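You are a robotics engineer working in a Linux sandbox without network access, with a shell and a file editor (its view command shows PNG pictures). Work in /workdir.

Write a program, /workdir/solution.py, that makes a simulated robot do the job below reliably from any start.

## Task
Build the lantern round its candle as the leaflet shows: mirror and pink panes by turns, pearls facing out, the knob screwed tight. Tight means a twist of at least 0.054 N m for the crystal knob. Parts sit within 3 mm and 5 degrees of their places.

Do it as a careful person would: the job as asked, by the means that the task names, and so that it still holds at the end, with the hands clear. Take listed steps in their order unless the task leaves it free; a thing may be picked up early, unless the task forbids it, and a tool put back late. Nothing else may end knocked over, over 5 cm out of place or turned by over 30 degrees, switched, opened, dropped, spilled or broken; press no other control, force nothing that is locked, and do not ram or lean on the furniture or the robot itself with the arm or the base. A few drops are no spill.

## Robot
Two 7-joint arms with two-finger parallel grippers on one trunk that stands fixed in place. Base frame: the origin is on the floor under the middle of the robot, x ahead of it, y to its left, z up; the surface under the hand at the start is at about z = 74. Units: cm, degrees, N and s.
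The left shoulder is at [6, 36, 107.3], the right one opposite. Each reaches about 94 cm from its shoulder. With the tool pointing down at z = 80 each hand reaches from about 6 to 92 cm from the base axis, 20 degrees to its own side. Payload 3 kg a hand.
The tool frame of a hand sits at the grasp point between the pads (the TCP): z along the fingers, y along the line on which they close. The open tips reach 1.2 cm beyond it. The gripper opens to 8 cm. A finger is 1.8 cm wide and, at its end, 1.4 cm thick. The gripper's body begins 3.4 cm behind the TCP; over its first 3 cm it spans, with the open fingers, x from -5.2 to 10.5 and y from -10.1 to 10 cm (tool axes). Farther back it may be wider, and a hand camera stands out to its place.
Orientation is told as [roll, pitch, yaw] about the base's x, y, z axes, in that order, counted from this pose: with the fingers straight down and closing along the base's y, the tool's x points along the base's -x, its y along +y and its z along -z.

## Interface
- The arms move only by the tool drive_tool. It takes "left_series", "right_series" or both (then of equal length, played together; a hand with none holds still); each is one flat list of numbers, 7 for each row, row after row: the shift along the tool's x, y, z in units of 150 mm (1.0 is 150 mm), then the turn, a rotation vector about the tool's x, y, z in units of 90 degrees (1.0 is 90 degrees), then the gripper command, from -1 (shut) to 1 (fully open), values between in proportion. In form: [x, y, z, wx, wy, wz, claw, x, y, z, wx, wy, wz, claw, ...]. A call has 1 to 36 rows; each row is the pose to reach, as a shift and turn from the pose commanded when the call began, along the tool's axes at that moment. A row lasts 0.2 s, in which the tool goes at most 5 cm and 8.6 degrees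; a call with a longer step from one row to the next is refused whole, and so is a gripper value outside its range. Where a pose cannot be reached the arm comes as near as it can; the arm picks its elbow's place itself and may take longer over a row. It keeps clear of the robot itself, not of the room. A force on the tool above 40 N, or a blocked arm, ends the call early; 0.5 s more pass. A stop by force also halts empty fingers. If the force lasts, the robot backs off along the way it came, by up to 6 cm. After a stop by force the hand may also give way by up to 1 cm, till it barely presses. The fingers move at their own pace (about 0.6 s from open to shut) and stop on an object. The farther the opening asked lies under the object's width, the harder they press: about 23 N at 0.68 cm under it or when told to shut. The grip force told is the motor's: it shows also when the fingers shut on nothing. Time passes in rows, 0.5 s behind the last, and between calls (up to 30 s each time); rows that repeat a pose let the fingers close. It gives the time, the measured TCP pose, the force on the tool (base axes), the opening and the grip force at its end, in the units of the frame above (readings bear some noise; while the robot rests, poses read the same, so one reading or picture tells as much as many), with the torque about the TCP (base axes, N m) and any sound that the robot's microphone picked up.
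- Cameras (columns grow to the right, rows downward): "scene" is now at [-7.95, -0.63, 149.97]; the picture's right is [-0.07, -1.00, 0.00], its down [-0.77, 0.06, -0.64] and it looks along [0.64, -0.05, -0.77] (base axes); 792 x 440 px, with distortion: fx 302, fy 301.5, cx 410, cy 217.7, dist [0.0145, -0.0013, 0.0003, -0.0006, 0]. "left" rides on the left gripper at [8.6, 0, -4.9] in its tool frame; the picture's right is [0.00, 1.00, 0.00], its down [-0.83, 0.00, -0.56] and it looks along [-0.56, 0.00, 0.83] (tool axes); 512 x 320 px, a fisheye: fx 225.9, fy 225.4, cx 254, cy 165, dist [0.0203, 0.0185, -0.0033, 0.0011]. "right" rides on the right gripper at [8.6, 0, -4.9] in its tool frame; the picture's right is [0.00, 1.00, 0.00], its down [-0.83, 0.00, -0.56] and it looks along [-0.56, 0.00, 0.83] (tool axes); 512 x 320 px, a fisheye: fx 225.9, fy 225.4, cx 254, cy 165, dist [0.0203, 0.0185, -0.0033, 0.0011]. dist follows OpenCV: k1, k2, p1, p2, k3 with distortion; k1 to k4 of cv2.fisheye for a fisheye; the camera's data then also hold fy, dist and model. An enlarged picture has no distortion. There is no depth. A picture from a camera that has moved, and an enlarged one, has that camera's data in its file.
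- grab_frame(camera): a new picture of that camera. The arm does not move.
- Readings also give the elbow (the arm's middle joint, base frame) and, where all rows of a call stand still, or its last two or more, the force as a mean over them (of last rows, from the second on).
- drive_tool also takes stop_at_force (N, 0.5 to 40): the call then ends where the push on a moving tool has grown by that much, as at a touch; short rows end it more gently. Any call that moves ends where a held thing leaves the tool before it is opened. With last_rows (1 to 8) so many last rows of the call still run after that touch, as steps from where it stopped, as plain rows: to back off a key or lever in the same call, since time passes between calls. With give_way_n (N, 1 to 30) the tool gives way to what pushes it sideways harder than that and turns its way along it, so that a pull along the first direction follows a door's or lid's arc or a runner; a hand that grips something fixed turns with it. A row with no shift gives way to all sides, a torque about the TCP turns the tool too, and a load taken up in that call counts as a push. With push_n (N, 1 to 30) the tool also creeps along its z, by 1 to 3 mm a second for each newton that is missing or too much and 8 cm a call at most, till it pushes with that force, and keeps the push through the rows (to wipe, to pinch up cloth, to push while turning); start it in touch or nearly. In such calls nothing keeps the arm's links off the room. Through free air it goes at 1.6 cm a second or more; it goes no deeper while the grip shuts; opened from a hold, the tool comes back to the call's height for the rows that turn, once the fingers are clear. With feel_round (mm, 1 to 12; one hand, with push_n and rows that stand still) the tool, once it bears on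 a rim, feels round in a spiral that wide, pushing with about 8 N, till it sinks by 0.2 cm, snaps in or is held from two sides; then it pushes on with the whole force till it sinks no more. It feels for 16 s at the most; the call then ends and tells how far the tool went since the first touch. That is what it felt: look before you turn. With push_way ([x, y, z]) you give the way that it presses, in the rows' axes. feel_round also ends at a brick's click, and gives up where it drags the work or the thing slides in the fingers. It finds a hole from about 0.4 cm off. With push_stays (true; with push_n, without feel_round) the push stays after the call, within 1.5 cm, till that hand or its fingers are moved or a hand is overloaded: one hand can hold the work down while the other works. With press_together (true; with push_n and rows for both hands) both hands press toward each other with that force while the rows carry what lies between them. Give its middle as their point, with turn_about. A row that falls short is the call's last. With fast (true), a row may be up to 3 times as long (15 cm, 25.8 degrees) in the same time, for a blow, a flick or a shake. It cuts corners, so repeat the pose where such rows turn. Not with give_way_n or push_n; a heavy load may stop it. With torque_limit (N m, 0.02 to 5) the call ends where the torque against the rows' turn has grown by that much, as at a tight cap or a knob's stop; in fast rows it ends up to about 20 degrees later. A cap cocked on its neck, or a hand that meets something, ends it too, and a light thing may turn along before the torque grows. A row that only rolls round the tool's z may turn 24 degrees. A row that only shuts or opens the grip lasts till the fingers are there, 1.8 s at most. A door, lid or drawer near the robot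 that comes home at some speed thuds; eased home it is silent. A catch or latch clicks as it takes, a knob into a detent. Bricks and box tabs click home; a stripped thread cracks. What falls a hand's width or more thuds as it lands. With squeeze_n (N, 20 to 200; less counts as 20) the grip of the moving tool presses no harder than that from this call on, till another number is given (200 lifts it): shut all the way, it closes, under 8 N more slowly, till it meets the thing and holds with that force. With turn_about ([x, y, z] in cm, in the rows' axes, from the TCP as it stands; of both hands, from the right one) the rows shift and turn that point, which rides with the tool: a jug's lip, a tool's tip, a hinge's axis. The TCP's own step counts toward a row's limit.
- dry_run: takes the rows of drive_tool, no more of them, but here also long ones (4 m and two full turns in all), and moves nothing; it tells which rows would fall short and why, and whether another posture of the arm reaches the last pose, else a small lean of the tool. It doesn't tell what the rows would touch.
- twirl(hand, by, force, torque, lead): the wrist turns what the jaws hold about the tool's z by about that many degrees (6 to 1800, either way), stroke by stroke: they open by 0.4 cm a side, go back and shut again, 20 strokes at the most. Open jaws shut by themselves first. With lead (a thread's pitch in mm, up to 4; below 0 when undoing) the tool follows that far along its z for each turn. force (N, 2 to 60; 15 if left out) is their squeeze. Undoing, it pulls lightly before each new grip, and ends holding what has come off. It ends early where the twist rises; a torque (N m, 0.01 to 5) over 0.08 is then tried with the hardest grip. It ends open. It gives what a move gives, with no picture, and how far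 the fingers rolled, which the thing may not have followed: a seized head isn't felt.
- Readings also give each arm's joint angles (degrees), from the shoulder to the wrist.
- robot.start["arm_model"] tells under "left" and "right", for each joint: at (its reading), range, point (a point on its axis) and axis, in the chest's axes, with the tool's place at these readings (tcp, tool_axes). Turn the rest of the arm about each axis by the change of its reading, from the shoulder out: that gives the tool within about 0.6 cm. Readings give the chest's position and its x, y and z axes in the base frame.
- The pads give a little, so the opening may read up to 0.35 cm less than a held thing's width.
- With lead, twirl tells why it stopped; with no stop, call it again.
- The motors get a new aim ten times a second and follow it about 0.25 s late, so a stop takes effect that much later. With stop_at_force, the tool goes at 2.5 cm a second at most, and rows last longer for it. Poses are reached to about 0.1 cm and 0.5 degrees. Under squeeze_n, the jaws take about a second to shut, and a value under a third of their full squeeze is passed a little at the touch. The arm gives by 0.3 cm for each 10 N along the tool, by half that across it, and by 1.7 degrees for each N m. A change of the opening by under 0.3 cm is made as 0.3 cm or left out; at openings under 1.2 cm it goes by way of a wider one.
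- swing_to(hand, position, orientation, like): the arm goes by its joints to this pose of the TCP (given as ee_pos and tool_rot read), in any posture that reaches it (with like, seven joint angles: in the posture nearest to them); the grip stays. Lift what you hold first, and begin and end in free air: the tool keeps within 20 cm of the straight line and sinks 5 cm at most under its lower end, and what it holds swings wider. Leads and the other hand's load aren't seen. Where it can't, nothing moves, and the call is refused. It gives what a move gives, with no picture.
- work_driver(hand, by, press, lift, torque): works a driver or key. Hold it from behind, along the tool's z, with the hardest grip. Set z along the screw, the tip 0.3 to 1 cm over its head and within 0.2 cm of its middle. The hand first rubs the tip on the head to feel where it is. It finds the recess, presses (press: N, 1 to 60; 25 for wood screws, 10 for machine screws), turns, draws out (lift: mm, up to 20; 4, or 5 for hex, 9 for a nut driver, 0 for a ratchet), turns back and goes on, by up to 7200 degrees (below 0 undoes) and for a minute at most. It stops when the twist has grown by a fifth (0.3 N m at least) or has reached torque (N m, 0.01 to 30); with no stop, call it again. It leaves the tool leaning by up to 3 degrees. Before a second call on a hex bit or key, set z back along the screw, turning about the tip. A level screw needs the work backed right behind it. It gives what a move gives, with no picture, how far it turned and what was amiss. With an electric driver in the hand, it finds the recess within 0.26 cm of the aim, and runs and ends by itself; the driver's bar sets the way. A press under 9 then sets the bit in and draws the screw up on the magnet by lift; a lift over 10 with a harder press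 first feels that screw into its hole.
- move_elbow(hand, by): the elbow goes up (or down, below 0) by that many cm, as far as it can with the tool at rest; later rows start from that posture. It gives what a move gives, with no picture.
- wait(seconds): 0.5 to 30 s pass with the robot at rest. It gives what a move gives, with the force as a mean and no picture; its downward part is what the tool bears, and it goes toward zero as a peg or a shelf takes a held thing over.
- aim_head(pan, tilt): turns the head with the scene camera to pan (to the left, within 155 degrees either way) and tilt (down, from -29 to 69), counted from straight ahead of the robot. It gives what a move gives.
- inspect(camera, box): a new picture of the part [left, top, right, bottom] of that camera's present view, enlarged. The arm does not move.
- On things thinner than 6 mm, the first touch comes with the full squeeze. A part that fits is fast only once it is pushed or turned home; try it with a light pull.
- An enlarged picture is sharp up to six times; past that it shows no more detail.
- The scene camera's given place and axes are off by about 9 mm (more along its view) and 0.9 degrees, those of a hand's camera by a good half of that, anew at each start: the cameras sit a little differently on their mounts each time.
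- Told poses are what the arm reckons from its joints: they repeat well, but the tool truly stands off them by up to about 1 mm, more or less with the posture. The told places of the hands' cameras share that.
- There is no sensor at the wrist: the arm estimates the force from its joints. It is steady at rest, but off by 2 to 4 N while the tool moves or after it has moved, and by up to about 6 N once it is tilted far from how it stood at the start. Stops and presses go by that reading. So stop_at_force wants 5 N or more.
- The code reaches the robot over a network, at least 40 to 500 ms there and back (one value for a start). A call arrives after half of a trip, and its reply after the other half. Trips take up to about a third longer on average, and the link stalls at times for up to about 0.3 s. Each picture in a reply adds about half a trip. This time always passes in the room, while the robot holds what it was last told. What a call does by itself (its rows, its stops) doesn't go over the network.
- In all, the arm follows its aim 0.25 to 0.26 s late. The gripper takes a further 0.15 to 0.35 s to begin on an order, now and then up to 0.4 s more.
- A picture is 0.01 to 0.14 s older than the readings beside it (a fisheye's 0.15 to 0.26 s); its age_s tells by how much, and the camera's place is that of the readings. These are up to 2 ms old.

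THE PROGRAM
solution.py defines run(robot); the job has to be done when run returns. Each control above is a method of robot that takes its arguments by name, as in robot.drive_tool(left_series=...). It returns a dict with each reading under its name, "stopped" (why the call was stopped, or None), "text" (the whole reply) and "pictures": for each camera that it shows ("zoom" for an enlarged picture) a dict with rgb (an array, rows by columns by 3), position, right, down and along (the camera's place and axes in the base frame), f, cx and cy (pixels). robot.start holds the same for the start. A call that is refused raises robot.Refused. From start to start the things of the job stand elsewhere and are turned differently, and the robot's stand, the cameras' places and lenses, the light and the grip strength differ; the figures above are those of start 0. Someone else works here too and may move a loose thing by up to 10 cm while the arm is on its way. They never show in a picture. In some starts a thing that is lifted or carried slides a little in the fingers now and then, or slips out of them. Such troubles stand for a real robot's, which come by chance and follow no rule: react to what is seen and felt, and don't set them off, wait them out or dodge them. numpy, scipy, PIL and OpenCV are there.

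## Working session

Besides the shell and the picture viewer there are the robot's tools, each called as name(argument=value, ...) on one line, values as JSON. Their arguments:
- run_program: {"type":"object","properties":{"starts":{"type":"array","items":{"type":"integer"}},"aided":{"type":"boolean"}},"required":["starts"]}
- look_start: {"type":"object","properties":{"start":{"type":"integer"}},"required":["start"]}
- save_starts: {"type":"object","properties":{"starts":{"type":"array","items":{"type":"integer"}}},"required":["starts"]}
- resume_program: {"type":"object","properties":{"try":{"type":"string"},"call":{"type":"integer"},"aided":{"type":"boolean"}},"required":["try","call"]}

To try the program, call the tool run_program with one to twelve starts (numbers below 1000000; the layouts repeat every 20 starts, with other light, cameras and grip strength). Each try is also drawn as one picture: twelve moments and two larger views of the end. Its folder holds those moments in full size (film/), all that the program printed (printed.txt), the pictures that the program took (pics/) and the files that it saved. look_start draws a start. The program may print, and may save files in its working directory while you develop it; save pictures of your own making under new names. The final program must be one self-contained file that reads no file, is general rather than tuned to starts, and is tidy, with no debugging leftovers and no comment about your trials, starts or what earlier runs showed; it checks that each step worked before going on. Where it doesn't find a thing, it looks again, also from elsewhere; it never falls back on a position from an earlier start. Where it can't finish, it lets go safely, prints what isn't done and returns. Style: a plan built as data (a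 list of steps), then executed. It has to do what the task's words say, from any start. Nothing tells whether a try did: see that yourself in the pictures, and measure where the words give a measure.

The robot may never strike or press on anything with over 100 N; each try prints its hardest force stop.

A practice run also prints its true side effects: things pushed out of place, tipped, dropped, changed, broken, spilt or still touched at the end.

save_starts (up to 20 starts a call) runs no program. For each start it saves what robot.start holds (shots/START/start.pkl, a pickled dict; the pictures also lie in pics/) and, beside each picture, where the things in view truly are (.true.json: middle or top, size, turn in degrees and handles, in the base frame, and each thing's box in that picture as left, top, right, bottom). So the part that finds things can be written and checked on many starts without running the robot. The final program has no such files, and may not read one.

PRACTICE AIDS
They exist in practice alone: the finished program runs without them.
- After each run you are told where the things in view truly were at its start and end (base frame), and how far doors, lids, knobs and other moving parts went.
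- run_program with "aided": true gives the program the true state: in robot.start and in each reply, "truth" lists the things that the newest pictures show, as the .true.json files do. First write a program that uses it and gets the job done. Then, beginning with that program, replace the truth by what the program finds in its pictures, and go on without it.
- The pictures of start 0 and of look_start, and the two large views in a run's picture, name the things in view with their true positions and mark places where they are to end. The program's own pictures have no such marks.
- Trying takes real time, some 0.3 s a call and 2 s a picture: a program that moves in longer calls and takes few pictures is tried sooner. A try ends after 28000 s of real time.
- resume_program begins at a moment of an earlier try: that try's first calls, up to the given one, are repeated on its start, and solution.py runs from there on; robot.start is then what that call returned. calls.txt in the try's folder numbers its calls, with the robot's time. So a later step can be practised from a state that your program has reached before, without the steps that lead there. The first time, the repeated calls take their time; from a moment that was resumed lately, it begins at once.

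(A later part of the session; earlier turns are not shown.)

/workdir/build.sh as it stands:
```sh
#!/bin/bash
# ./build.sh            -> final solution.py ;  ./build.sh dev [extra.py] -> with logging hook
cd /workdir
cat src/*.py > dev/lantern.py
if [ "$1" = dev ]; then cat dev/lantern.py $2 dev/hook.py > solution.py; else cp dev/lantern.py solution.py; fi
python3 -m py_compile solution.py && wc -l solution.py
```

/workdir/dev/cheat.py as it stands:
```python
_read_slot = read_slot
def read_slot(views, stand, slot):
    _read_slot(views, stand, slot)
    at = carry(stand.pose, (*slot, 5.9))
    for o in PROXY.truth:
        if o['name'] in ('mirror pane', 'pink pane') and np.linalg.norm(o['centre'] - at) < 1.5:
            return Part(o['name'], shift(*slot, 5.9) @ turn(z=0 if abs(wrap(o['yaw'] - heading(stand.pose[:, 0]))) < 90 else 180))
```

run_program(starts=[33,34,35,36,37,38,39,40], aided=true)

```text
start 33: the program ran to its end; ended at 771 s after 456 calls; force stops 0; side effects: none; picture: runs/013_start33/film.png
truly, at the start (base frame, cm): lantern frame middle [69.7, 4.4, 79.0], turned 68.0 degrees; pillar candle middle [59.5, -17.2, 79.3], turned -7.0 degrees; mirror pane middle [66.8, 30.1, 79.9], turned -84.0 degrees; pink pane middle [67.7, 22.1, 79.9], turned -84.0 degrees; mirror pane middle [60.8, 29.4, 79.9], turned -84.0 degrees; pink pane middle [61.7, 21.5, 79.9], turned -84.0 degrees; mirror pane middle [54.8, 28.8, 79.9], turned -84.0 degrees; pink pane middle [55.7, 20.8, 79.9], turned -84.0 degrees; lantern roof middle [67.1, -27.0, 78.8], turned 68.0 degrees; crystal knob middle [56.5, -23.9, 76.8], turned -117.0 degrees; pane stand middle [61.4, 25.5, 75.3], turned -84.0 degrees; roof stand middle [65.5, -22.9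, 74.9], turned -117.0 degrees; lantern leaflet middle [95.4, 29.7, 87.3], turned -93.0 degrees
truly, at the end (base frame, cm): lantern frame middle [69.6, 4.6, 79.0], turned 68.0 degrees; pillar candle middle [69.7, 4.6, 79.5], turned 0.0 degrees; mirror pane middle [73.6, 7.7, 80.5], turned 127.0 degrees; pink pane middle [68.9, 9.6, 80.5], turned -172.0 degrees; mirror pane middle [65.0, 6.5, 80.5], turned -111.0 degrees; pink pane middle [65.7, 1.5, 80.5], turned -52.0 degrees; mirror pane middle [70.3, -0.4, 80.5], turned 8.0 degrees; pink pane middle [74.3, 2.8, 80.5], turned 69.0 degrees; lantern roof middle [67.1, -27.0, 78.8], turned 68.0 degrees; crystal knob middle [56.5, -23.9, 76.8], turned -117.0 degrees

start 34: the program ran to its end; ended at 526 s after 304 calls; force stops 0; side effects: none; picture: runs/013_start34/film.png
truly, at the start (base frame, cm): lantern frame middle [67.8, -8.9, 79.0], turned 12.0 degrees; pillar candle middle [56.7, -29.8, 79.3], turned -81.0 degrees; mirror pane middle [69.7, 23.0, 79.9], turned -92.0 degrees; pink pane middle [69.3, 15.1, 79.9], turned -92.0 degrees; mirror pane middle [63.7, 23.3, 79.9], turned -92.0 degrees; pink pane middle [63.3, 15.3, 79.9], turned -92.0 degrees; mirror pane middle [57.7, 23.5, 79.9], turned -92.0 degrees; pink pane middle [57.3, 15.5, 79.9], turned -92.0 degrees; lantern roof middle [70.3, -35.3, 78.8], turned 174.0 degrees; crystal knob middle [58.1, -38.7, 76.8], turned -81.0 degrees; pane stand middle [63.7, 19.3, 75.3], turned -92.0 degrees; roof stand middle [64.7, -32.6, 74.9], turned -81.0 degrees
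truly, at the end (base frame, cm): lantern frame middle [67.8, -8.9, 79.0], turned 12.0 degrees; pillar candle middle [67.8, -8.9, 79.5], turned -53.0 degrees; mirror pane middle [71.5, -5.6, 80.5], turned 132.0 degrees; pink pane middle [66.8, -4.0, 80.5], turned -168.0 degrees; mirror pane middle [63.0, -7.3, 80.5], turned -109.0 degrees; pink pane middle [64.1, -12.2, 80.5], turned -48.0 degrees; mirror pane middle [68.8, -13.7, 80.5], turned 12.0 degrees; pink pane middle [57.3, 15.6, 79.9], turned -92.0 degrees; lantern roof middle [70.3, -35.3, 78.8], turned 174.0 degrees; crystal knob middle [58.1, -38.7, 76.8], turned -81.0 degrees; roof stand middle [64.7, -32.6, 74.9], turned -81.0 degrees

start 35: the program ran to its end; ended at 98 s after 50 calls; force stops 0; side effects: none; picture: runs/013_start35/film.png
truly, at the start (base frame, cm): lantern frame middle [50.4, -3.0, 79.0], turned -57.0 degrees; pillar candle middle [43.9, -21.5, 79.3], turned -84.0 degrees; mirror pane middle [56.6, 24.1, 79.9], turned -115.0 degrees; pink pane middle [53.3, 16.8, 79.9], turned -115.0 degrees; mirror pane middle [51.1, 26.6, 79.9], turned -115.0 degrees; pink pane middle [47.8, 19.3, 79.9], turned -115.0 degrees; mirror pane middle [45.7, 29.1, 79.9], turned -115.0 degrees; pink pane middle [42.3, 21.8, 79.9], turned -115.0 degrees; lantern roof middle [55.7, -30.0, 78.8], turned -99.0 degrees; crystal knob middle [44.3, -32.4, 76.2], turned 73.0 degrees; lantern leaflet middle [80.0, 30.1, 87.3], turned -85.0 degrees; pane stand middle [49.6, 22.9, 75.3], turned -115.0 degrees; roof stand middle [50.8, -29.2, 74.9], turned -99.0 degrees
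truly, at the end (base frame, cm): lantern frame middle [50.4, -3.0, 79.0], turned -57.0 degrees; pillar candle middle [43.9, -21.5, 79.3], turned -84.0 degrees; mirror pane middle [56.6, 24.1, 79.9], turned -115.0 degrees; pink pane middle [53.3, 16.8, 79.9], turned -115.0 degrees; mirror pane middle [51.1, 26.6, 79.9], turned -115.0 degrees; pink pane middle [47.8, 19.3, 79.9], turned -115.0 degrees; mirror pane middle [45.7, 29.1, 79.9], turned -115.0 degrees; pink pane middle [42.3, 21.8, 79.9], turned -115.0 degrees; lantern roof middle [55.7, -30.0, 78.8], turned -99.0 degrees; crystal knob middle [44.3, -32.4, 76.2], turned 73.0 degrees; roof stand middle [50.8, -29.2, 74.9], turned -99.0 degrees; pane stand middle [49.6, 22.9, 75.3], turned -115.0 degrees

start 36: the program ran to its end; ended at 387 s after 216 calls; force stops 0; side effects: none; picture: runs/013_start36/film.png
truly, at the start (base frame, cm): lantern frame middle [72.4, -2.7, 79.0], turned -17.0 degrees; pillar candle middle [55.8, -25.2, 79.3], turned -86.0 degrees; mirror pane middle [68.5, 24.0, 79.9], turned -95.0 degrees; pink pane middle [67.7, 16.1, 79.9], turned -95.0 degrees; mirror pane middle [62.5, 24.6, 79.9], turned -95.0 degrees; pink pane middle [61.8, 16.7, 79.9], turned -95.0 degrees; mirror pane middle [56.6, 25.2, 79.9], turned -95.0 degrees; pink pane middle [55.8, 17.2, 79.9], turned -95.0 degrees; lantern roof middle [68.4, -31.4, 78.8], turned 31.0 degrees; crystal knob middle [56.4, -34.2, 76.8], turned -86.0 degrees; roof stand middle [63.5, -28.8, 74.9], turned -86.0 degrees; pane stand middle [62.3, 20.6, 75.3], turned -95.0 degrees
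truly, at the end (base frame, cm): lantern frame middle [72.4, -2.7, 79.0], turned -17.0 degrees; pillar candle middle [72.4, -2.8, 79.5], turned -104.0 degrees; mirror pane middle [73.9, 2.0, 80.5], turned 163.0 degrees; pink pane middle [67.7, 16.1, 79.9], turned -95.0 degrees; mirror pane middle [67.5, -3.8, 80.5], turned -77.0 degrees; pink pane middle [61.8, 16.6, 79.9], turned -95.0 degrees; mirror pane middle [56.5, 25.1, 79.9], turned -95.0 degrees; pink pane middle [55.8, 17.2, 79.9], turned -95.0 degrees; lantern roof middle [68.4, -31.4, 78.8], turned 31.0 degrees; crystal knob middle [56.4, -34.2, 76.8], turned -86.0 degrees

start 37: the program ran to its end; ended at 58 s after 25 calls; force stops 0; side effects: none; picture: runs/013_start37/film.png
truly, at the start (base frame, cm): lantern frame middle [55.2, -3.4, 79.0], turned -174.0 degrees; pillar candle middle [47.2, -25.0, 79.3], turned -82.0 degrees; mirror pane middle [60.4, 22.3, 79.9], turned -104.0 degrees; pink pane middle [58.5, 14.5, 79.9], turned -104.0 degrees; mirror pane middle [54.6, 23.7, 79.9], turned -104.0 degrees; pink pane middle [52.6, 15.9, 79.9], turned -104.0 degrees; mirror pane middle [48.7, 25.2, 79.9], turned -104.0 degrees; pink pane middle [46.8, 17.4, 79.9], turned -104.0 degrees; lantern roof middle [62.6, -19.0, 78.6], turned 105.0 degrees; crystal knob middle [50.8, -32.4, 76.2], turned -177.0 degrees; roof stand middle [55.2, -27.9, 74.9], turned -82.0 degrees; pane stand middle [53.8, 19.8, 75.3], turned -104.0 degrees; lantern leaflet middle [85.3, 31.1, 87.3], turned -105.0 degrees
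truly, at the end (base frame, cm): lantern frame middle [55.2, -3.4, 79.0], turned -174.0 degrees; pillar candle middle [47.2, -25.0, 79.3], turned -82.0 degrees; mirror pane middle [60.4, 22.3, 79.9], turned -104.0 degrees; pink pane middle [58.5, 14.5, 79.9], turned -104.0 degrees; mirror pane middle [54.6, 23.7, 79.9], turned -104.0 degrees; pink pane middle [52.6, 15.9, 79.9], turned -104.0 degrees; mirror pane middle [48.7, 25.2, 79.9], turned -104.0 degrees; pink pane middle [46.8, 17.4, 79.9], turned -104.0 degrees; lantern roof middle [62.6, -19.0, 78.6], turned 105.0 degrees; crystal knob middle [50.8, -32.4, 76.2], turned -177.0 degrees; roof stand middle [55.2, -27.9, 74.9], turned -82.0 degrees

start 38: the program ran to its end; ended at 463 s after 313 calls; force stops 0; side effects: none; picture: runs/013_start38/film.png
truly, at the start (base frame, cm): lantern frame middle [61.7, -2.4, 79.0], turned 68.0 degrees; pillar candle middle [50.5, -22.1, 79.3], turned -80.0 degrees; mirror pane middle [63.3, 26.0, 79.9], turned -96.0 degrees; pink pane middle [62.5, 18.0, 79.9], turned -96.0 degrees; mirror pane middle [57.3, 26.6, 79.9], turned -96.0 degrees; pink pane middle [56.5, 18.6, 79.9], turned -96.0 degrees; mirror pane middle [51.3, 27.2, 79.9], turned -96.0 degrees; pink pane middle [50.5, 19.2, 79.9], turned -96.0 degrees; lantern roof middle [66.7, -28.0, 78.8], turned -108.0 degrees; crystal knob middle [53.6, -31.3, 76.2], turned -142.0 degrees; pane stand middle [57.1, 22.6, 75.3], turned -96.0 degrees; roof stand middle [58.6, -24.8, 74.9], turned -80.0 degrees
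truly, at the end (base frame, cm): lantern frame middle [61.7, -2.5, 79.0], turned 68.0 degrees; pillar candle middle [61.7, -2.5, 79.5], turned -73.0 degrees; mirror pane middle [65.6, 0.6, 80.5], turned 128.0 degrees; pink pane middle [62.4, 18.0, 79.9], turned -96.0 degrees; mirror pane middle [57.0, -0.6, 80.5], turned -112.0 degrees; pink pane middle [56.5, 18.6, 79.9], turned -96.0 degrees; mirror pane middle [51.5, 27.2, 79.9], turned -96.0 degrees; pink pane middle [50.5, 19.2, 79.9], turned -96.0 degrees; lantern roof middle [66.7, -28.0, 78.8], turned -108.0 degrees; crystal knob middle [53.6, -31.3, 76.2], turned -142.0 degrees

start 39: the program ran to its end; ended at 709 s after 405 calls; force stops 0; side effects: none; picture: runs/013_start39/film.png
truly, at the start (base frame, cm): lantern frame middle [65.2, 7.9, 79.0], turned -48.0 degrees; pillar candle middle [53.4, -20.5, 79.3], turned 172.0 degrees; mirror pane middle [65.3, 33.7, 79.9], turned -78.0 degrees; pink pane middle [66.9, 25.8, 79.9], turned -78.0 degrees; mirror pane middle [59.4, 32.5, 79.9], turned -78.0 degrees; pink pane middle [61.0, 24.6, 79.9], turned -78.0 degrees; mirror pane middle [53.5, 31.3, 79.9], turned -78.0 degrees; pink pane middle [55.1, 23.4, 79.9], turned -78.0 degrees; lantern roof middle [68.3, -17.0, 78.7], turned 90.0 degrees; crystal knob middle [52.7, -27.8, 76.2], turned -88.0 degrees; pane stand middle [60.4, 28.6, 75.3], turned -78.0 degrees; roof stand middle [60.2, -24.0, 74.9], turned -75.0 degrees
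truly, at the end (base frame, cm): lantern frame middle [65.3, 7.9, 79.0], turned -48.0 degrees; pillar candle middle [65.2, 7.8, 79.5], turned -176.0 degrees; mirror pane middle [69.0, 11.2, 80.5], turned 132.0 degrees; pink pane middle [64.3, 12.8, 80.5], turned -168.0 degrees; mirror pane middle [60.5, 9.5, 80.5], turned -109.0 degrees; pink pane middle [61.5, 4.5, 80.5], turned -48.0 degrees; mirror pane middle [66.3, 3.0, 80.5], turned 11.0 degrees; pink pane middle [70.0, 6.3, 80.5], turned 72.0 degrees; lantern roof middle [65.2, 8.0, 87.0], turned 72.0 degrees; crystal knob middle [52.7, -27.8, 76.2], turned -88.0 degrees; pane stand middle [60.4, 28.6, 75.3], turned -78.0 degrees

start 40: the program ran to its end; ended at 65 s after 25 calls; force stops 0; side effects: none; picture: runs/013_start40/film.png
truly, at the start (base frame, cm): lantern frame middle [57.9, -9.0, 79.0], turned -22.0 degrees; pillar candle middle [43.4, -28.9, 79.3], turned -86.0 degrees; mirror pane middle [53.5, 18.3, 79.9], turned -112.0 degrees; pink pane middle [50.5, 10.9, 79.9], turned -112.0 degrees; mirror pane middle [48.0, 20.6, 79.9], turned -112.0 degrees; pink pane middle [44.9, 13.2, 79.9], turned -112.0 degrees; mirror pane middle [42.4, 22.9, 79.9], turned -112.0 degrees; pink pane middle [39.4, 15.5, 79.9], turned -112.0 degrees; lantern roof middle [57.1, -26.7, 78.8], turned -14.0 degrees; crystal knob middle [43.5, -40.8, 76.2], turned 44.0 degrees; pane stand middle [46.6, 16.8, 75.3], turned -112.0 degrees; roof stand middle [51.2, -32.3, 74.9], turned -86.0 degrees; lantern leaflet middle [85.4, 15.9, 87.3], turned -77.0 degrees
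truly, at the end (base frame, cm): lantern frame middle [57.9, -9.0, 79.0], turned -22.0 degrees; pillar candle middle [43.4, -28.9, 79.3], turned -86.0 degrees; mirror pane middle [53.5, 18.3, 79.9], turned -112.0 degrees; pink pane middle [50.5, 10.9, 79.9], turned -112.0 degrees; mirror pane middle [48.0, 20.6, 79.9], turned -112.0 degrees; pink pane middle [44.9, 13.2, 79.9], turned -112.0 degrees; mirror pane middle [42.4, 22.9, 79.9], turned -112.0 degrees; pink pane middle [39.4, 15.5, 79.9], turned -112.0 degrees; lantern roof middle [57.1, -26.7, 78.8], turned -14.0 degrees; crystal knob middle [43.5, -40.8, 76.2], turned 44.0 degrees; roof stand middle [51.2, -32.3, 74.9], turned -86.0 degrees
```

```bash
cd /workdir; for k in 33 34 35 36 37 38 39 40; do echo "#### $k"; grep -v -E '^   \[[0-9]+\] (scan|identify|home_in|fit_pair|read_slot|feel|measure_camera)' runs/013_start$k/out.txt | grep -v '^Done' | cut -c1-200 | tail -n 12; done
```

```text
#### 33
   [24] drive_tool: right hand out of reach, approached as far as the arm can: row 5 (row 5: the arm is stretched; short by 2.2 cm and 6.0 degrees)
  slide a mirror pane into side 3: the mirror pane stuck 8.6 cm over its place
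  slide a mirror pane into side 3: the mirror pane does not keep still over its place
  slide a mirror pane into side 3: the mirror pane stuck 9.1 cm over its place
  slide a mirror pane into side 3: the mirror pane stuck 9.1 cm over its place
  slide a pink pane into side 6: the pink pane does not show in its place
  slide a pink pane into side 6: no pink pane is left in the stand
  slide a pink pane into side 6: no pink pane is left in the stand
  slide a pink pane into side 6: no pink pane is left in the stand
  slide a pink pane into side 6: no pink pane is left in the stand
Not done: slide a pink pane into side 6; put the roof on; set the knob on the stud; screw the knob tight; take the hands away
#### 34
   [201] drive_tool: left hand out of reach, approached as far as the arm can: row 1 (row 1: the arm is stretched; short by 1.2 cm and 0.0 degrees)
   [275] drive_tool: left hand out of reach, approached as far as the arm can: row 20 (row 20: the arm is stretched; short by 0.4 cm and 2.0 degrees)
  slide a pink pane into side 6: the left hand did not get to [ 72. -10. 100.]: it is out of reach
   [280] drive_tool: left hand out of reach, approached as far as the arm can: row 18 (row 18: the arm is stretched; short by 1.8 cm and 2.0 degrees)
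  slide a pink pane into side 6: the left hand did not get to [ 72. -10. 100.]: it is out of reach
   [284] drive_tool: left hand out of reach, approached as far as the arm can: row 18 (row 18: the arm is stretched; short by 1.9 cm and 2.0 degrees)
  slide a pink pane into side 6: the left hand did not get to [ 72. -10. 100.]: it is out of reach
   [289] drive_tool: left hand out of reach, approached as far as the arm can: row 18 (row 18: the arm is stretched; short by 1.9 cm and 2.0 degrees)
  slide a pink pane into side 6: the left hand did not get to [ 72. -10. 100.]: it is out of reach
   [294] drive_tool: left hand out of reach, approached as far as the arm can: row 18 (row 18: the arm is stretched; short by 1.7 cm and 2.0 degrees)
  slide a pink pane into side 6: the left hand did not get to [ 72. -10. 100.]: it is out of reach
Not done: slide a pink pane into side 6; put the roof on; set the knob on the stud; screw the knob tight; take the hands away
#### 35
   [36] drive_tool: left hand out of reach, approached as far as the arm can: row 10 (row 10: the arm is stretched; short by 0.7 cm and 0.0 degrees)
  measure how the left camera sits: the left hand did not get to [ 88.  14. 106.]: it is out of reach
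   [41] drive_tool: left hand out of reach, approached as far as the arm can: row 10 (row 10: the arm is stretched; short by 0.6 cm and 0.0 degrees)
  measure how the left camera sits: the left hand did not get to [ 88.  14. 106.]: it is out of reach
   [46] drive_tool: left hand out of reach, approached as far as the arm can: row 11 (row 11: the arm is stretched; short by 3.9 cm and 2.0 degrees)
  measure how the left camera sits: the left hand did not get to [ 88.  14. 106.]: it is out of reach
Not done: measure how the left camera sits; stand the candle in the ring; slide a mirror pane into side 1; slide a mirror pane into side 3; slide a mirror pane into side 5; slide a pink pane into side
#### 36
   [49] drive_tool: left hand out of reach, approached as far as the arm can: row 4 (row 4: the arm is stretched; short by 0.3 cm and 1.0 degrees)
   [190] drive_tool: left hand out of reach, approached as far as the arm can: row 18 (row 18: the arm is stretched; short by 2.2 cm and 8.0 degrees)
  slide a mirror pane into side 5: the left hand did not get to [ 75.  -6. 100.]: it is out of reach
   [194] drive_tool: left hand out of reach, approached as far as the arm can: row 17 (row 17: the arm is stretched; short by 2.2 cm and 1.0 degrees)
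  slide a mirror pane into side 5: the left hand did not get to [ 76.  -6. 100.]: it is out of reach
   [198] drive_tool: left hand out of reach, approached as far as the arm can: row 17 (row 17: the arm is stretched; short by 2.2 cm and 1.0 degrees)
  slide a mirror pane into side 5: the left hand did not get to [ 75.  -6. 100.]: it is out of reach
   [202] drive_tool: left hand out of reach, approached as far as the arm can: row 17 (row 17: the arm is stretched; short by 2.3 cm and 1.0 degrees)
  slide a mirror pane into side 5: the left hand did not get to [ 76.  -6. 100.]: it is out of reach
   [207] drive_tool: left hand out of reach, approached as far as the arm can: row 17 (row 17: the arm is stretched; short by 2.2 cm and 1.0 degrees)
  slide a mirror pane into side 5: the left hand did not get to [ 75.  -6. 100.]: it is out of reach
Not done: slide a mirror pane into side 5; slide a pink pane into side 2; slide a pink pane into side 4; slide a pink pane into side 6; put the roof on; set the knob on the stud; screw the knob tight;
#### 37
   [11] drive_tool: right hand out of reach, approached as far as the arm can: row 7 (row 7: the arm is stretched; short by 1.0 cm and 0.0 degrees)
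  measure how the right camera sits: the right hand did not get to [ 85.  28. 105.]: it is out of reach
   [16] drive_tool: right hand out of reach, approached as far as the arm can: row 7 (row 7: the arm is stretched; short by 0.6 cm and 0.0 degrees)
  measure how the right camera sits: the right hand did not get to [ 84.  28. 105.]: it is out of reach
   [21] drive_tool: right hand out of reach, approached as far as the arm can: row 7 (row 7: the arm is stretched; short by 1.0 cm and 0.0 degrees)
  measure how the right camera sits: the right hand did not get to [ 85.  28. 105.]: it is out of reach
Not done: measure how the right camera sits; measure how the left camera sits; stand the candle in the ring; slide a mirror pane into side 1; slide a mirror pane into side 3; slide a mirror pane into 
#### 38
  slide a mirror pane into side 3: the mirror pane does not keep still over its place
  slide a mirror pane into side 3: the mirror pane does not show in its place
  slide a mirror pane into side 3: the mirror pane does not keep still over its place
  slide a mirror pane into side 3: the mirror pane does not keep still over its place
  slide a mirror pane into side 3: the mirror pane stuck 10.6 cm over its place
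Not done: slide a mirror pane into side 3; slide a mirror pane into side 5; slide a pink pane into side 2; slide a pink pane into side 4; slide a pink pane into side 6; put the roof on; set the knob o
#### 39
   [362] drive_tool: right hand out of reach, approached as far as the arm can: row 4 (row 4: the arm is stretched; short by 0.5 cm and 4.0 degrees)
  set the knob on the stud: the right hand did not get to [ 77.   3. 103.]: it is out of reach
   [374] drive_tool: right hand out of reach, approached as far as the arm can: row 17 (row 17: the arm is stretched; short by 1.6 cm and 1.0 degrees)
   [377] drive_tool: right hand out of reach, approached as far as the arm can: row 2 (row 2: the arm is stretched; short by 0.8 cm and 8.0 degrees)
  set the knob on the stud: the right hand did not get to [ 78.   4. 102.]: it is out of reach
   [389] drive_tool: right hand out of reach, approached as far as the arm can: row 16 (row 16: the arm is stretched; short by 1.1 cm and 1.0 degrees)
   [393] drive_tool: right hand out of reach, approached as far as the arm can: row 2 (row 2: the arm is stretched; short by 0.9 cm and 8.0 degrees)
  set the knob on the stud: the right hand did not get to [ 78.   4. 103.]: it is out of reach
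   [397] drive_tool: right hand out of reach, approached as far as the arm can: row 9 (row 9: the arm is stretched; short by 0.4 cm and 0.0 degrees)
   [401] drive_tool: right hand out of reach, approached as far as the arm can: row 1 (row 1: the arm is stretched; short by 0.6 cm and 4.0 degrees)
  set the knob on the stud: the right hand did not get to [ 87.  -7. 102.]: it is out of reach
Not done: set the knob on the stud; screw the knob tight; take the hands away
#### 40
   [11] drive_tool: right hand out of reach, approached as far as the arm can: row 7 (row 7: the arm is stretched; short by 2.3 cm and 0.0 degrees)
  measure how the right camera sits: the right hand did not get to [ 86.  24. 105.]: it is out of reach
   [16] drive_tool: right hand out of reach, approached as far as the arm can: row 7 (row 7: the arm is stretched; short by 1.4 cm and 0.0 degrees)
  measure how the right camera sits: the right hand did not get to [ 85.  23. 105.]: it is out of reach
   [21] drive_tool: right hand out of reach, approached as far as the arm can: row 7 (row 7: the arm is stretched; short by 3.0 cm and 0.0 degrees)
  measure how the right camera sits: the right hand did not get to [ 81.  19. 105.]: it is out of reach
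Not done: measure how the right camera sits; measure how the left camera sits; stand the candle in the ring; slide a mirror pane into side 1; slide a mirror pane into side 3; slide a mirror pane into 
```

```bash
cd /workdir && head -n 22 runs/013_start37/out.txt | cut -c1-150; echo; head -n 16 runs/013_start40/out.txt | cut -c1-150;  echo; sed -n 13,30p runs/013_start35/out.txt | cut -c1-150
```

```text
   [7] scan 0.8s: frame 0.40@56,-5 0.19@61,-5 0.14@42,-27
   [7] scan 1.1s: frame 0.37@56,-5 0.17@80,16 0.17@83,25
   [7] scan 1.0s: frame 0.34@56,-5 0.16@60,-5 0.16@79,16
   [7] scan 1.3s: stand 0.31@51,-29 0.23@59,-0 0.20@41,-29
   [7] scan 2.1s: stand 0.40@56,18 0.31@51,-29 0.26@82,16
   [7] scan 1.6s: stand 0.37@56,18 0.24@82,16 0.20@46,61
   [7] scan 0.1s: candle 0.64@48,-26 0.34@52,-4 0.26@62,-8
   [7] scan 0.2s: candle 0.62@48,-27 0.30@52,-4 0.24@63,-8
   [7] scan 0.1s: candle 0.30@51,-4 0.24@53,-7 0.21@63,-8
   [7] scan 0.4s: roof 0.44@64,-21 0.23@54,-5 0.19@48,-30
   [7] scan 0.6s: roof 0.41@64,-21 0.20@55,-4 0.18@88,17
   [7] scan 0.4s: roof 0.20@54,-5 0.17@87,17 0.16@63,-5
Done: look the table over
   [10] scan 3.1s: frame 0.42@92,29 0.38@95,33
   [11] drive_tool: right hand out of reach, approached as far as the arm can: row 7 (row 7: the arm is stretched; short by 1.0 cm and 0.0 degrees)
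  measure how the right camera sits: the right hand did not get to [ 85.  28. 105.]: it is out of reach
   [15] scan 2.9s: frame 0.40@91,29 0.32@92,27
   [16] drive_tool: right hand out of reach, approached as far as the arm can: row 7 (row 7: the arm is stretched; short by 0.6 cm and 0.0 degrees)
  measure how the right camera sits: the right hand did not get to [ 84.  28. 105.]: it is out of reach
   [20] scan 2.7s: frame 0.44@91,29 0.39@94,33
   [21] drive_tool: right hand out of reach, approached as far as the arm can: row 7 (row 7: the arm is stretched; short by 1.0 cm and 0.0 degrees)
  measure how the right camera sits: the right hand did not get to [ 85.  28. 105.]: it is out of reach

   [7] scan 0.8s: frame 0.42@58,-7 0.23@86,2 0.22@58,-4
   [7] scan 1.1s: frame 0.42@58,-7 0.25@82,12 0.24@85,2
   [7] scan 0.9s: frame 0.38@58,-7 0.22@82,12 0.21@78,33
   [7] scan 1.0s: stand 0.27@86,5 0.26@46,-30 0.22@58,-10
   [7] scan 1.7s: stand 0.48@46,19 0.32@79,30 0.29@81,22
   [7] scan 1.1s: stand 0.45@46,19 0.30@79,30 0.29@85,7
   [7] scan 0.1s: candle 0.67@44,-27 0.39@54,-7 0.30@65,-7
   [7] scan 0.1s: candle 0.64@44,-27 0.38@54,-7 0.33@76,33
   [7] scan 0.1s: candle 0.33@54,-7 0.28@77,33 0.28@55,-4
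   [7] scan 0.2s: roof 0.49@58,-25 0.24@93,3 0.24@55,-6
   [7] scan 0.4s: roof 0.42@58,-25 0.26@98,41 0.24@93,3
   [7] scan 0.3s: roof 0.24@93,3 0.23@55,-7 0.23@97,40
Done: look the table over
   [10] scan 2.7s: frame 0.72@93,25 0.56@87,21
   [11] drive_tool: right hand out of reach, approached as far as the arm can: row 7 (row 7: the arm is stretched; short by 2.3 cm and 0.0 degrees)
  measure how the right camera sits: the right hand did not get to [ 86.  24. 105.]: it is out of reach

Done: look the table over
   [10] scan 2.9s: frame 0.27@50,-3 0.26@81,26
   [14] identify 0.7s: frame 0.88/481 err -0.46 -0.07 -0.68 yaw -0.3 tilt 0.0/0
   [17] home_in 0.4s: frame 0.90/453 err -0.18 0.02 -0.81 yaw -0.2 tilt 0.5/0
   [20] home_in 0.5s: frame 0.87/542 err -0.40 -0.24 -0.76 yaw -0.3 tilt 0.3/0
   [23] home_in 0.5s: frame 0.91/485 err -0.07 -0.07 -0.86 yaw -0.2 tilt 0.4/0
   [27] home_in 0.5s: frame 0.89/508 err -0.14 -0.62 -0.55 yaw -0.4 tilt 0.3/0
   [30] home_in 0.5s: frame 0.90/506 err 0.46 -0.11 -0.67 yaw -0.3 tilt 0.4/0
   [30] measure_camera 0.2s: [ 0.1   0.94 -0.44  0.24 -0.09 -0.39] frame 0.89/2494 err -0.08 0.04 0.09 yaw -0.0 tilt 0.0/0
Done: measure how the right camera sits
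   [35] scan 2.9s: frame 0.49@95,16 0.35@77,-40
   [36] drive_tool: left hand out of reach, approached as far as the arm can: row 10 (row 10: the arm is stretched; short by 0.7 cm and 0.0 degrees)
  measure how the left camera sits: the left hand did not get to [ 88.  14. 106.]: it is out of reach
   [40] scan 2.9s: frame 0.46@95,15 0.37@79,-45
   [41] drive_tool: left hand out of reach, approached as far as the arm can: row 10 (row 10: the arm is stretched; short by 0.6 cm and 0.0 degrees)
  measure how the left camera sits: the left hand did not get to [ 88.  14. 106.]: it is out of reach
   [45] scan 2.9s: frame 0.53@94,16 0.35@79,-45
   [46] drive_tool: left hand out of reach, approached as far as the arm can: row 11 (row 11: the arm is stretched; short by 3.9 cm and 2.0 degrees)
```

```bash
cd /workdir && tail -n +14 runs/013_start39/out.txt | cut -c1-165 | grep -v 'Done' | head -100
```

```text
   [10] scan 2.3s: frame 0.26@65,7 0.17@89,34
   [14] identify 0.7s: frame 0.90/478 err -0.67 -0.35 0.50 yaw 0.3 tilt 0.0/0
   [18] home_in 0.5s: frame 0.90/489 err -0.81 -0.15 0.28 yaw 0.3 tilt 0.3/0
   [21] home_in 0.5s: frame 0.93/540 err -0.48 -0.59 0.51 yaw 0.3 tilt 0.4/0
   [24] home_in 0.5s: frame 0.91/451 err -0.03 -0.81 0.29 yaw 0.3 tilt 0.4/0
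   [25] drive_tool: right hand out of reach, approached as far as the arm can: row 5 (row 5: the arm is stretched; short by 0.5 cm and 1.0 degrees)
   [28] home_in 0.6s: frame 0.87/491 err 0.00 -0.58 0.70 yaw 0.3 tilt 0.4/0
   [31] home_in 0.5s: frame 0.91/506 err 0.46 -0.11 0.66 yaw 0.3 tilt 0.3/0
   [31] measure_camera 0.2s: [ 0.14  0.11  0.66 -0.34  0.02  0.13] frame 0.91/2477 err -0.09 -0.09 0.11 yaw 0.2 tilt 0.0/0
   [36] scan 2.4s: frame 0.34@65,8 0.19@95,36
   [39] identify 0.6s: frame 0.78/485 err -0.27 0.59 -0.84 yaw 0.6 tilt 0.0/0
   [42] home_in 0.6s: frame 0.93/450 err -0.18 0.52 -0.83 yaw 0.7 tilt 0.7/0
   [45] home_in 0.5s: frame 0.90/538 err -0.00 0.55 -0.80 yaw 0.6 tilt 0.7/0
   [48] home_in 0.5s: frame 0.87/487 err 0.43 0.13 -0.76 yaw 0.7 tilt 0.5/0
   [52] home_in 0.5s: frame 0.87/492 err 0.26 0.57 -0.68 yaw 0.5 tilt 0.6/0
   [55] home_in 0.5s: frame 0.89/507 err 0.44 -0.29 -0.69 yaw 0.5 tilt 0.6/0
   [55] measure_camera 0.2s: [-0.39  0.34 -0.68 -0.6  -0.25 -0.01] frame 0.82/2469 err -0.08 0.01 0.10 yaw 0.5 tilt 0.0/0
   [60] scan 0.4s: candle 0.60@54,-21 0.45@94,-2
   [66] identify 0.5s: candle 0.97/224 err -0.06 -0.10 0.13 yaw 0.0 tilt 0.0/0
   [70] home_in 0.3s: frame 0.88/519 err -0.10 0.16 0.13 yaw 0.5 tilt 0.0/0
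   [74] home_in 0.2s: candle 0.92/110 err -0.06 -0.10 0.13 yaw 0.0 tilt 0.0/0
   [76] feel right x1 short 0.07 (enough 0.30) at [ 53.35 -20.56  81.19] t 132.1
   [85] fit_pair 0.9s: frame 0.79/928 err -0.10 -0.11 0.07 yaw 0.3 tilt 0.0/0 | candle 0.88/189 err -0.04 -0.11 0.12 yaw 0.0 tilt 0.3/0
   [87] feel right x1 short 0.29 (enough 0.47) at [65.22  7.81 81.33] t 151.7
   [94] fit_pair 0.8s: frame 0.82/948 err -0.09 -0.09 0.10 yaw 0.2 tilt 0.0/0 | candle 0.83/202 err -0.04 -0.06 0.17 yaw 0.0 tilt 0.1/0
   [99] scan 5.9s: stand 0.35@60,28 0.23@86,56
   [105] identify 1.1s: stand 0.84/440 err -0.05 -0.00 0.04 yaw -0.3 tilt 0.0/0
   [114] home_in 0.8s: stand 0.84/660 err -0.06 -0.00 0.05 yaw -0.2 tilt 0.0/0
   [114] read_slot 0.0s: (-4, -6) pink pane 0.00/0 err -0.05 0.06 0.05 yaw -0.2 tilt 0.0/0
   [114] read_slot 0.0s: (4, -6) mirror pane 0.00/0 err -0.08 -0.00 0.05 yaw -0.2 tilt 0.0/0
   [114] read_slot 0.0s: (-4, 0) mirror pane 0.00/0 err 1.57 -7.86 0.05 yaw -0.2 tilt 0.0/0
   [114] read_slot 0.0s: (4, 0) mirror pane 0.00/0 err -0.06 -0.03 0.05 yaw -0.2 tilt 0.0/0
   [114] read_slot 0.0s: (-4, 6) mirror pane 0.00/0 err 1.60 -7.88 0.05 yaw -0.2 tilt 0.0/0
   [114] read_slot 0.0s: (4, 6) mirror pane 0.00/0 err -0.03 -0.05 0.05 yaw -0.2 tilt 0.0/0
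   [117] home_in 0.4s: frame 0.90/402 err -0.11 -0.08 0.08 yaw 0.2 tilt 0.0/0
   [121] home_in 0.3s: stand 0.96/171 err -0.03 -0.03 0.05 yaw -0.3 tilt 0.0/0
   [123] feel left x1 short 0.11 (enough 0.30) at [65.39 33.61 83.63] t 214.4
   [132] fit_pair 0.9s: frame 0.87/896 err -0.11 -0.02 0.09 yaw 0.4 tilt 0.0/0 | mirror pane 0.81/267 err -0.07 0.01 0.02 yaw 0.8 tilt 0.3/0
   [134] feel left x1 short 0.41 (enough 0.75) at [68.74 11.11 84.26] t 236.0
   [142] fit_pair 1.0s: frame 0.88/881 err -0.08 -0.02 0.14 yaw 0.4 tilt 0.0/0 | mirror pane 0.83/147 err -0.03 -0.05 0.14 yaw 0.4 tilt 0.1/0
   [146] home_in 0.4s: frame 0.91/386 err -0.12 -0.11 0.10 yaw 0.2 tilt 0.0/0
   [150] home_in 0.4s: stand 0.98/153 err -0.08 0.01 0.05 yaw -0.3 tilt 0.0/0
   [152] feel left x1 short 0.07 (enough 0.30) at [59.5  32.53 83.72] t 261.6
   [161] fit_pair 1.0s: frame 0.85/870 err -0.09 0.05 0.10 yaw 0.4 tilt 0.0/0 | mirror pane 0.84/284 err -0.11 0.04 0.14 yaw 0.9 tilt 0.4/0
   [163] feel left x1 short 0.32 (enough 0.61) at [60.65  9.44 84.29] t 282.3
   [171] fit_pair 0.9s: frame 0.87/859 err -0.07 0.06 0.13 yaw 0.4 tilt 0.0/0 | mirror pane 0.88/165 err -0.05 -0.06 0.13 yaw 0.4 tilt 0.9/0
   [175] home_in 0.4s: frame 0.92/369 err -0.11 -0.08 0.08 yaw 0.2 tilt 0.0/0
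   [179] home_in 0.3s: stand 0.98/188 err -0.08 0.02 0.05 yaw -0.3 tilt 0.0/0
   [181] feel left x1 short 0.07 (enough 0.30) at [53.7  31.36 83.64] t 307.8
   [190] fit_pair 1.1s: frame 0.88/809 err -0.10 -0.04 0.11 yaw 0.5 tilt 0.0/0 | mirror pane 0.90/347 err -0.03 -0.06 0.06 yaw 0.4 tilt 0.3/0
   [192] feel left x1 short 0.33 (enough 0.63) at [66.14  3.22 84.2 ] t 329.3
   [200] fit_pair 1.1s: frame 0.90/768 err -0.11 -0.01 0.08 yaw 0.5 tilt 0.0/0 | mirror pane 0.92/252 err -0.07 -0.01 0.08 yaw 0.5 tilt 0.2/0
   [204] home_in 0.4s: frame 0.94/327 err -0.11 -0.08 0.07 yaw 0.2 tilt 0.0/0
   [208] home_in 0.3s: stand 1.00/211 err -0.13 -0.02 0.05 yaw -0.3 tilt 0.0/0
   [210] feel left x1 short 0.04 (enough 0.30) at [66.93 25.9  83.63] t 357.0
   [219] fit_pair 1.1s: frame 0.84/733 err -0.02 0.06 0.10 yaw 0.4 tilt 0.0/0 | pink pane 0.88/366 err 0.03 0.03 0.05 yaw 0.0 tilt 0.3/0
   [221] feel left x1 short 0.41 (enough 0.70) at [64.24 12.57 84.26] t 377.4
   [229] fit_pair 1.0s: frame 0.88/729 err -0.04 0.09 0.13 yaw 0.4 tilt 0.0/0 | pink pane 0.76/192 err -0.08 0.09 0.12 yaw -0.6 tilt 0.3/0
   [234] home_in 0.4s: frame 0.94/327 err -0.12 -0.09 0.09 yaw 0.2 tilt 0.0/0
   [238] home_in 0.3s: stand 1.00/216 err -0.15 -0.01 0.05 yaw -0.3 tilt 0.0/0
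   [240] feel left x1 short 0.08 (enough 0.30) at [61.07 24.66 83.57] t 406.9
   [249] fit_pair 1.1s: frame 0.84/727 err -0.13 0.02 0.09 yaw 0.4 tilt 0.0/0 | pink pane 0.85/366 err -0.13 0.01 0.06 yaw 0.6 tilt 0.1/0
   [251] feel left x1 short 0.39 (enough 0.69) at [61.6   4.66 84.2 ] t 426.2
   [258] fit_pair 1.0s: frame 0.86/720 err -0.12 0.00 0.10 yaw 0.4 tilt 0.0/0 | pink pane 0.78/212 err -0.11 0.04 0.09 yaw 0.4 tilt 0.1/0
   [263] home_in 0.4s: frame 0.95/325 err -0.12 -0.11 0.10 yaw 0.2 tilt 0.0/0
   [268] home_in 0.3s: stand 0.99/216 err -0.17 0.03 0.05 yaw -0.3 tilt 0.0/0
   [270] feel left x1 short 0.05 (enough 0.30) at [55.21 23.51 83.64] t 453.1
   [279] fit_pair 1.1s: frame 0.87/737 err -0.02 -0.02 0.06 yaw 0.4 tilt 0.0/0 | pink pane 0.85/368 err 0.09 0.13 -0.04 yaw 0.5 tilt 0.7/1
   [281] feel left x1 short 0.37 (enough 0.67) at [69.73  6.27 84.25] t 475.0
   [289] fit_pair 1.0s: frame 0.88/740 err -0.08 -0.05 0.05 yaw -0.3 tilt 0.0/0 | pink pane 0.80/152 err -0.01 0.10 0.02 yaw 0.4 tilt 1.1/0
   [294] scan 1.9s: roof 0.28@69,15 0.28@68,-17
   [301] identify 1.9s: roof 0.30/303 err -1.57 29.64 0.40 yaw -18.7 tilt 7.2/8
   [308] identify 1.9s: roof 0.88/447 err -0.08 -0.11 0.04 yaw -0.9 tilt 8.2/8
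   [311] home_in 0.4s: frame 0.92/380 err -0.09 0.12 0.06 yaw -0.3 tilt 0.0/0
   [315] home_in 0.3s: roof 0.92/210 err -0.06 -0.14 0.08 yaw -0.9 tilt 8.3/8
   [317] feel right x1 short 0.04 (enough 0.30) at [ 68.49 -16.86  81.26] t 536.2
   [326] fit_pair 1.2s: frame 0.69/472 err -0.13 0.04 0.10 yaw -0.4 tilt 0.0/0 | roof 0.86/333 err -0.06 -0.09 0.07 yaw -0.2 tilt 0.7/1
   [328] feel right x1 short 0.45 (enough 0.80) at [65.21  7.82 89.67] t 552.8
   [336] fit_pair 1.1s: frame 0.80/206 err -0.14 0.03 0.11 yaw -0.4 tilt 0.0/0 | roof 0.87/422 err -0.02 -0.14 0.10 yaw -0.4 tilt 0.2/0
   [340] scan 7.0s: knob 0.44@78,10 0.43@53,-27
   [342] drive_tool: right hand out of reach, approached as far as the arm can: row 10 (row 10: the arm is stretched; short by 0.9 cm and 0.0 degrees)
   [346] drive_tool: right hand out of reach, approached as far as the arm can: row 2 (row 2: the arm is stretched; short by 0.9 cm and 7.0 degrees)
  set the knob on the stud: the right hand did not get to [ 78.   4. 102.]: it is out of reach
   [350] scan 7.4s: knob 0.47@81,-50 0.44@77,10
   [357] identify 1.3s: knob 0.19/187 err 26.31 -21.19 -1.06 yaw -82.0 tilt 80.0/80
   [362] drive_tool: right hand out of reach, approached as far as the arm can: row 4 (row 4: the arm is stretched; short by 0.5 cm and 4.0 degrees)
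  set the knob on the stud: the right hand did not get to [ 77.   3. 103.]: it is out of reach
   [366] scan 7.6s: knob 0.49@81,-50 0.44@78,10
   [373] identify 1.1s: knob 0.24/174 err 29.95 -24.00 0.11 yaw -60.6 tilt 80.0/80
   [374] drive_tool: right hand out of reach, approached as far as the arm can: row 17 (row 17: the arm is stretched; short by 1.6 cm and 1.0 degrees)
   [377] drive_tool: right hand out of reach, approached as far as the arm can: row 2 (row 2: the arm is stretched; short by 0.8 cm and 8.0 degrees)
  set the knob on the stud: the right hand did not get to [ 78.   4. 102.]: it is out of reach
   [381] scan 6.7s: knob 0.44@81,-50 0.43@78,11
   [388] identify 1.1s: knob 0.20/174 err 29.76 -22.14 -0.09 yaw -57.1 tilt 80.0/80
   [389] drive_tool: right hand out of reach, approached as far as the arm can: row 16 (row 16: the arm is stretched; short by 1.1 cm and 1.0 degrees)
   [393] drive_tool: right hand out of reach, approached as far as the arm can: row 2 (row 2: the arm is stretched; short by 0.9 cm and 8.0 degrees)
  set the knob on the stud: the right hand did not get to [ 78.   4. 103.]: it is out of reach
   [396] scan 6.9s: knob 0.44@89,-1 0.43@78,11
   [397] drive_tool: right hand out of reach, approached as far as the arm can: row 9 (row 9: the arm is stretched; short by 0.4 cm and 0.0 degrees)
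   [401] drive_tool: right hand out of reach, approached as far as the arm can: row 1 (row 1: the arm is stretched; short by 0.6 cm and 4.0 degrees)
```

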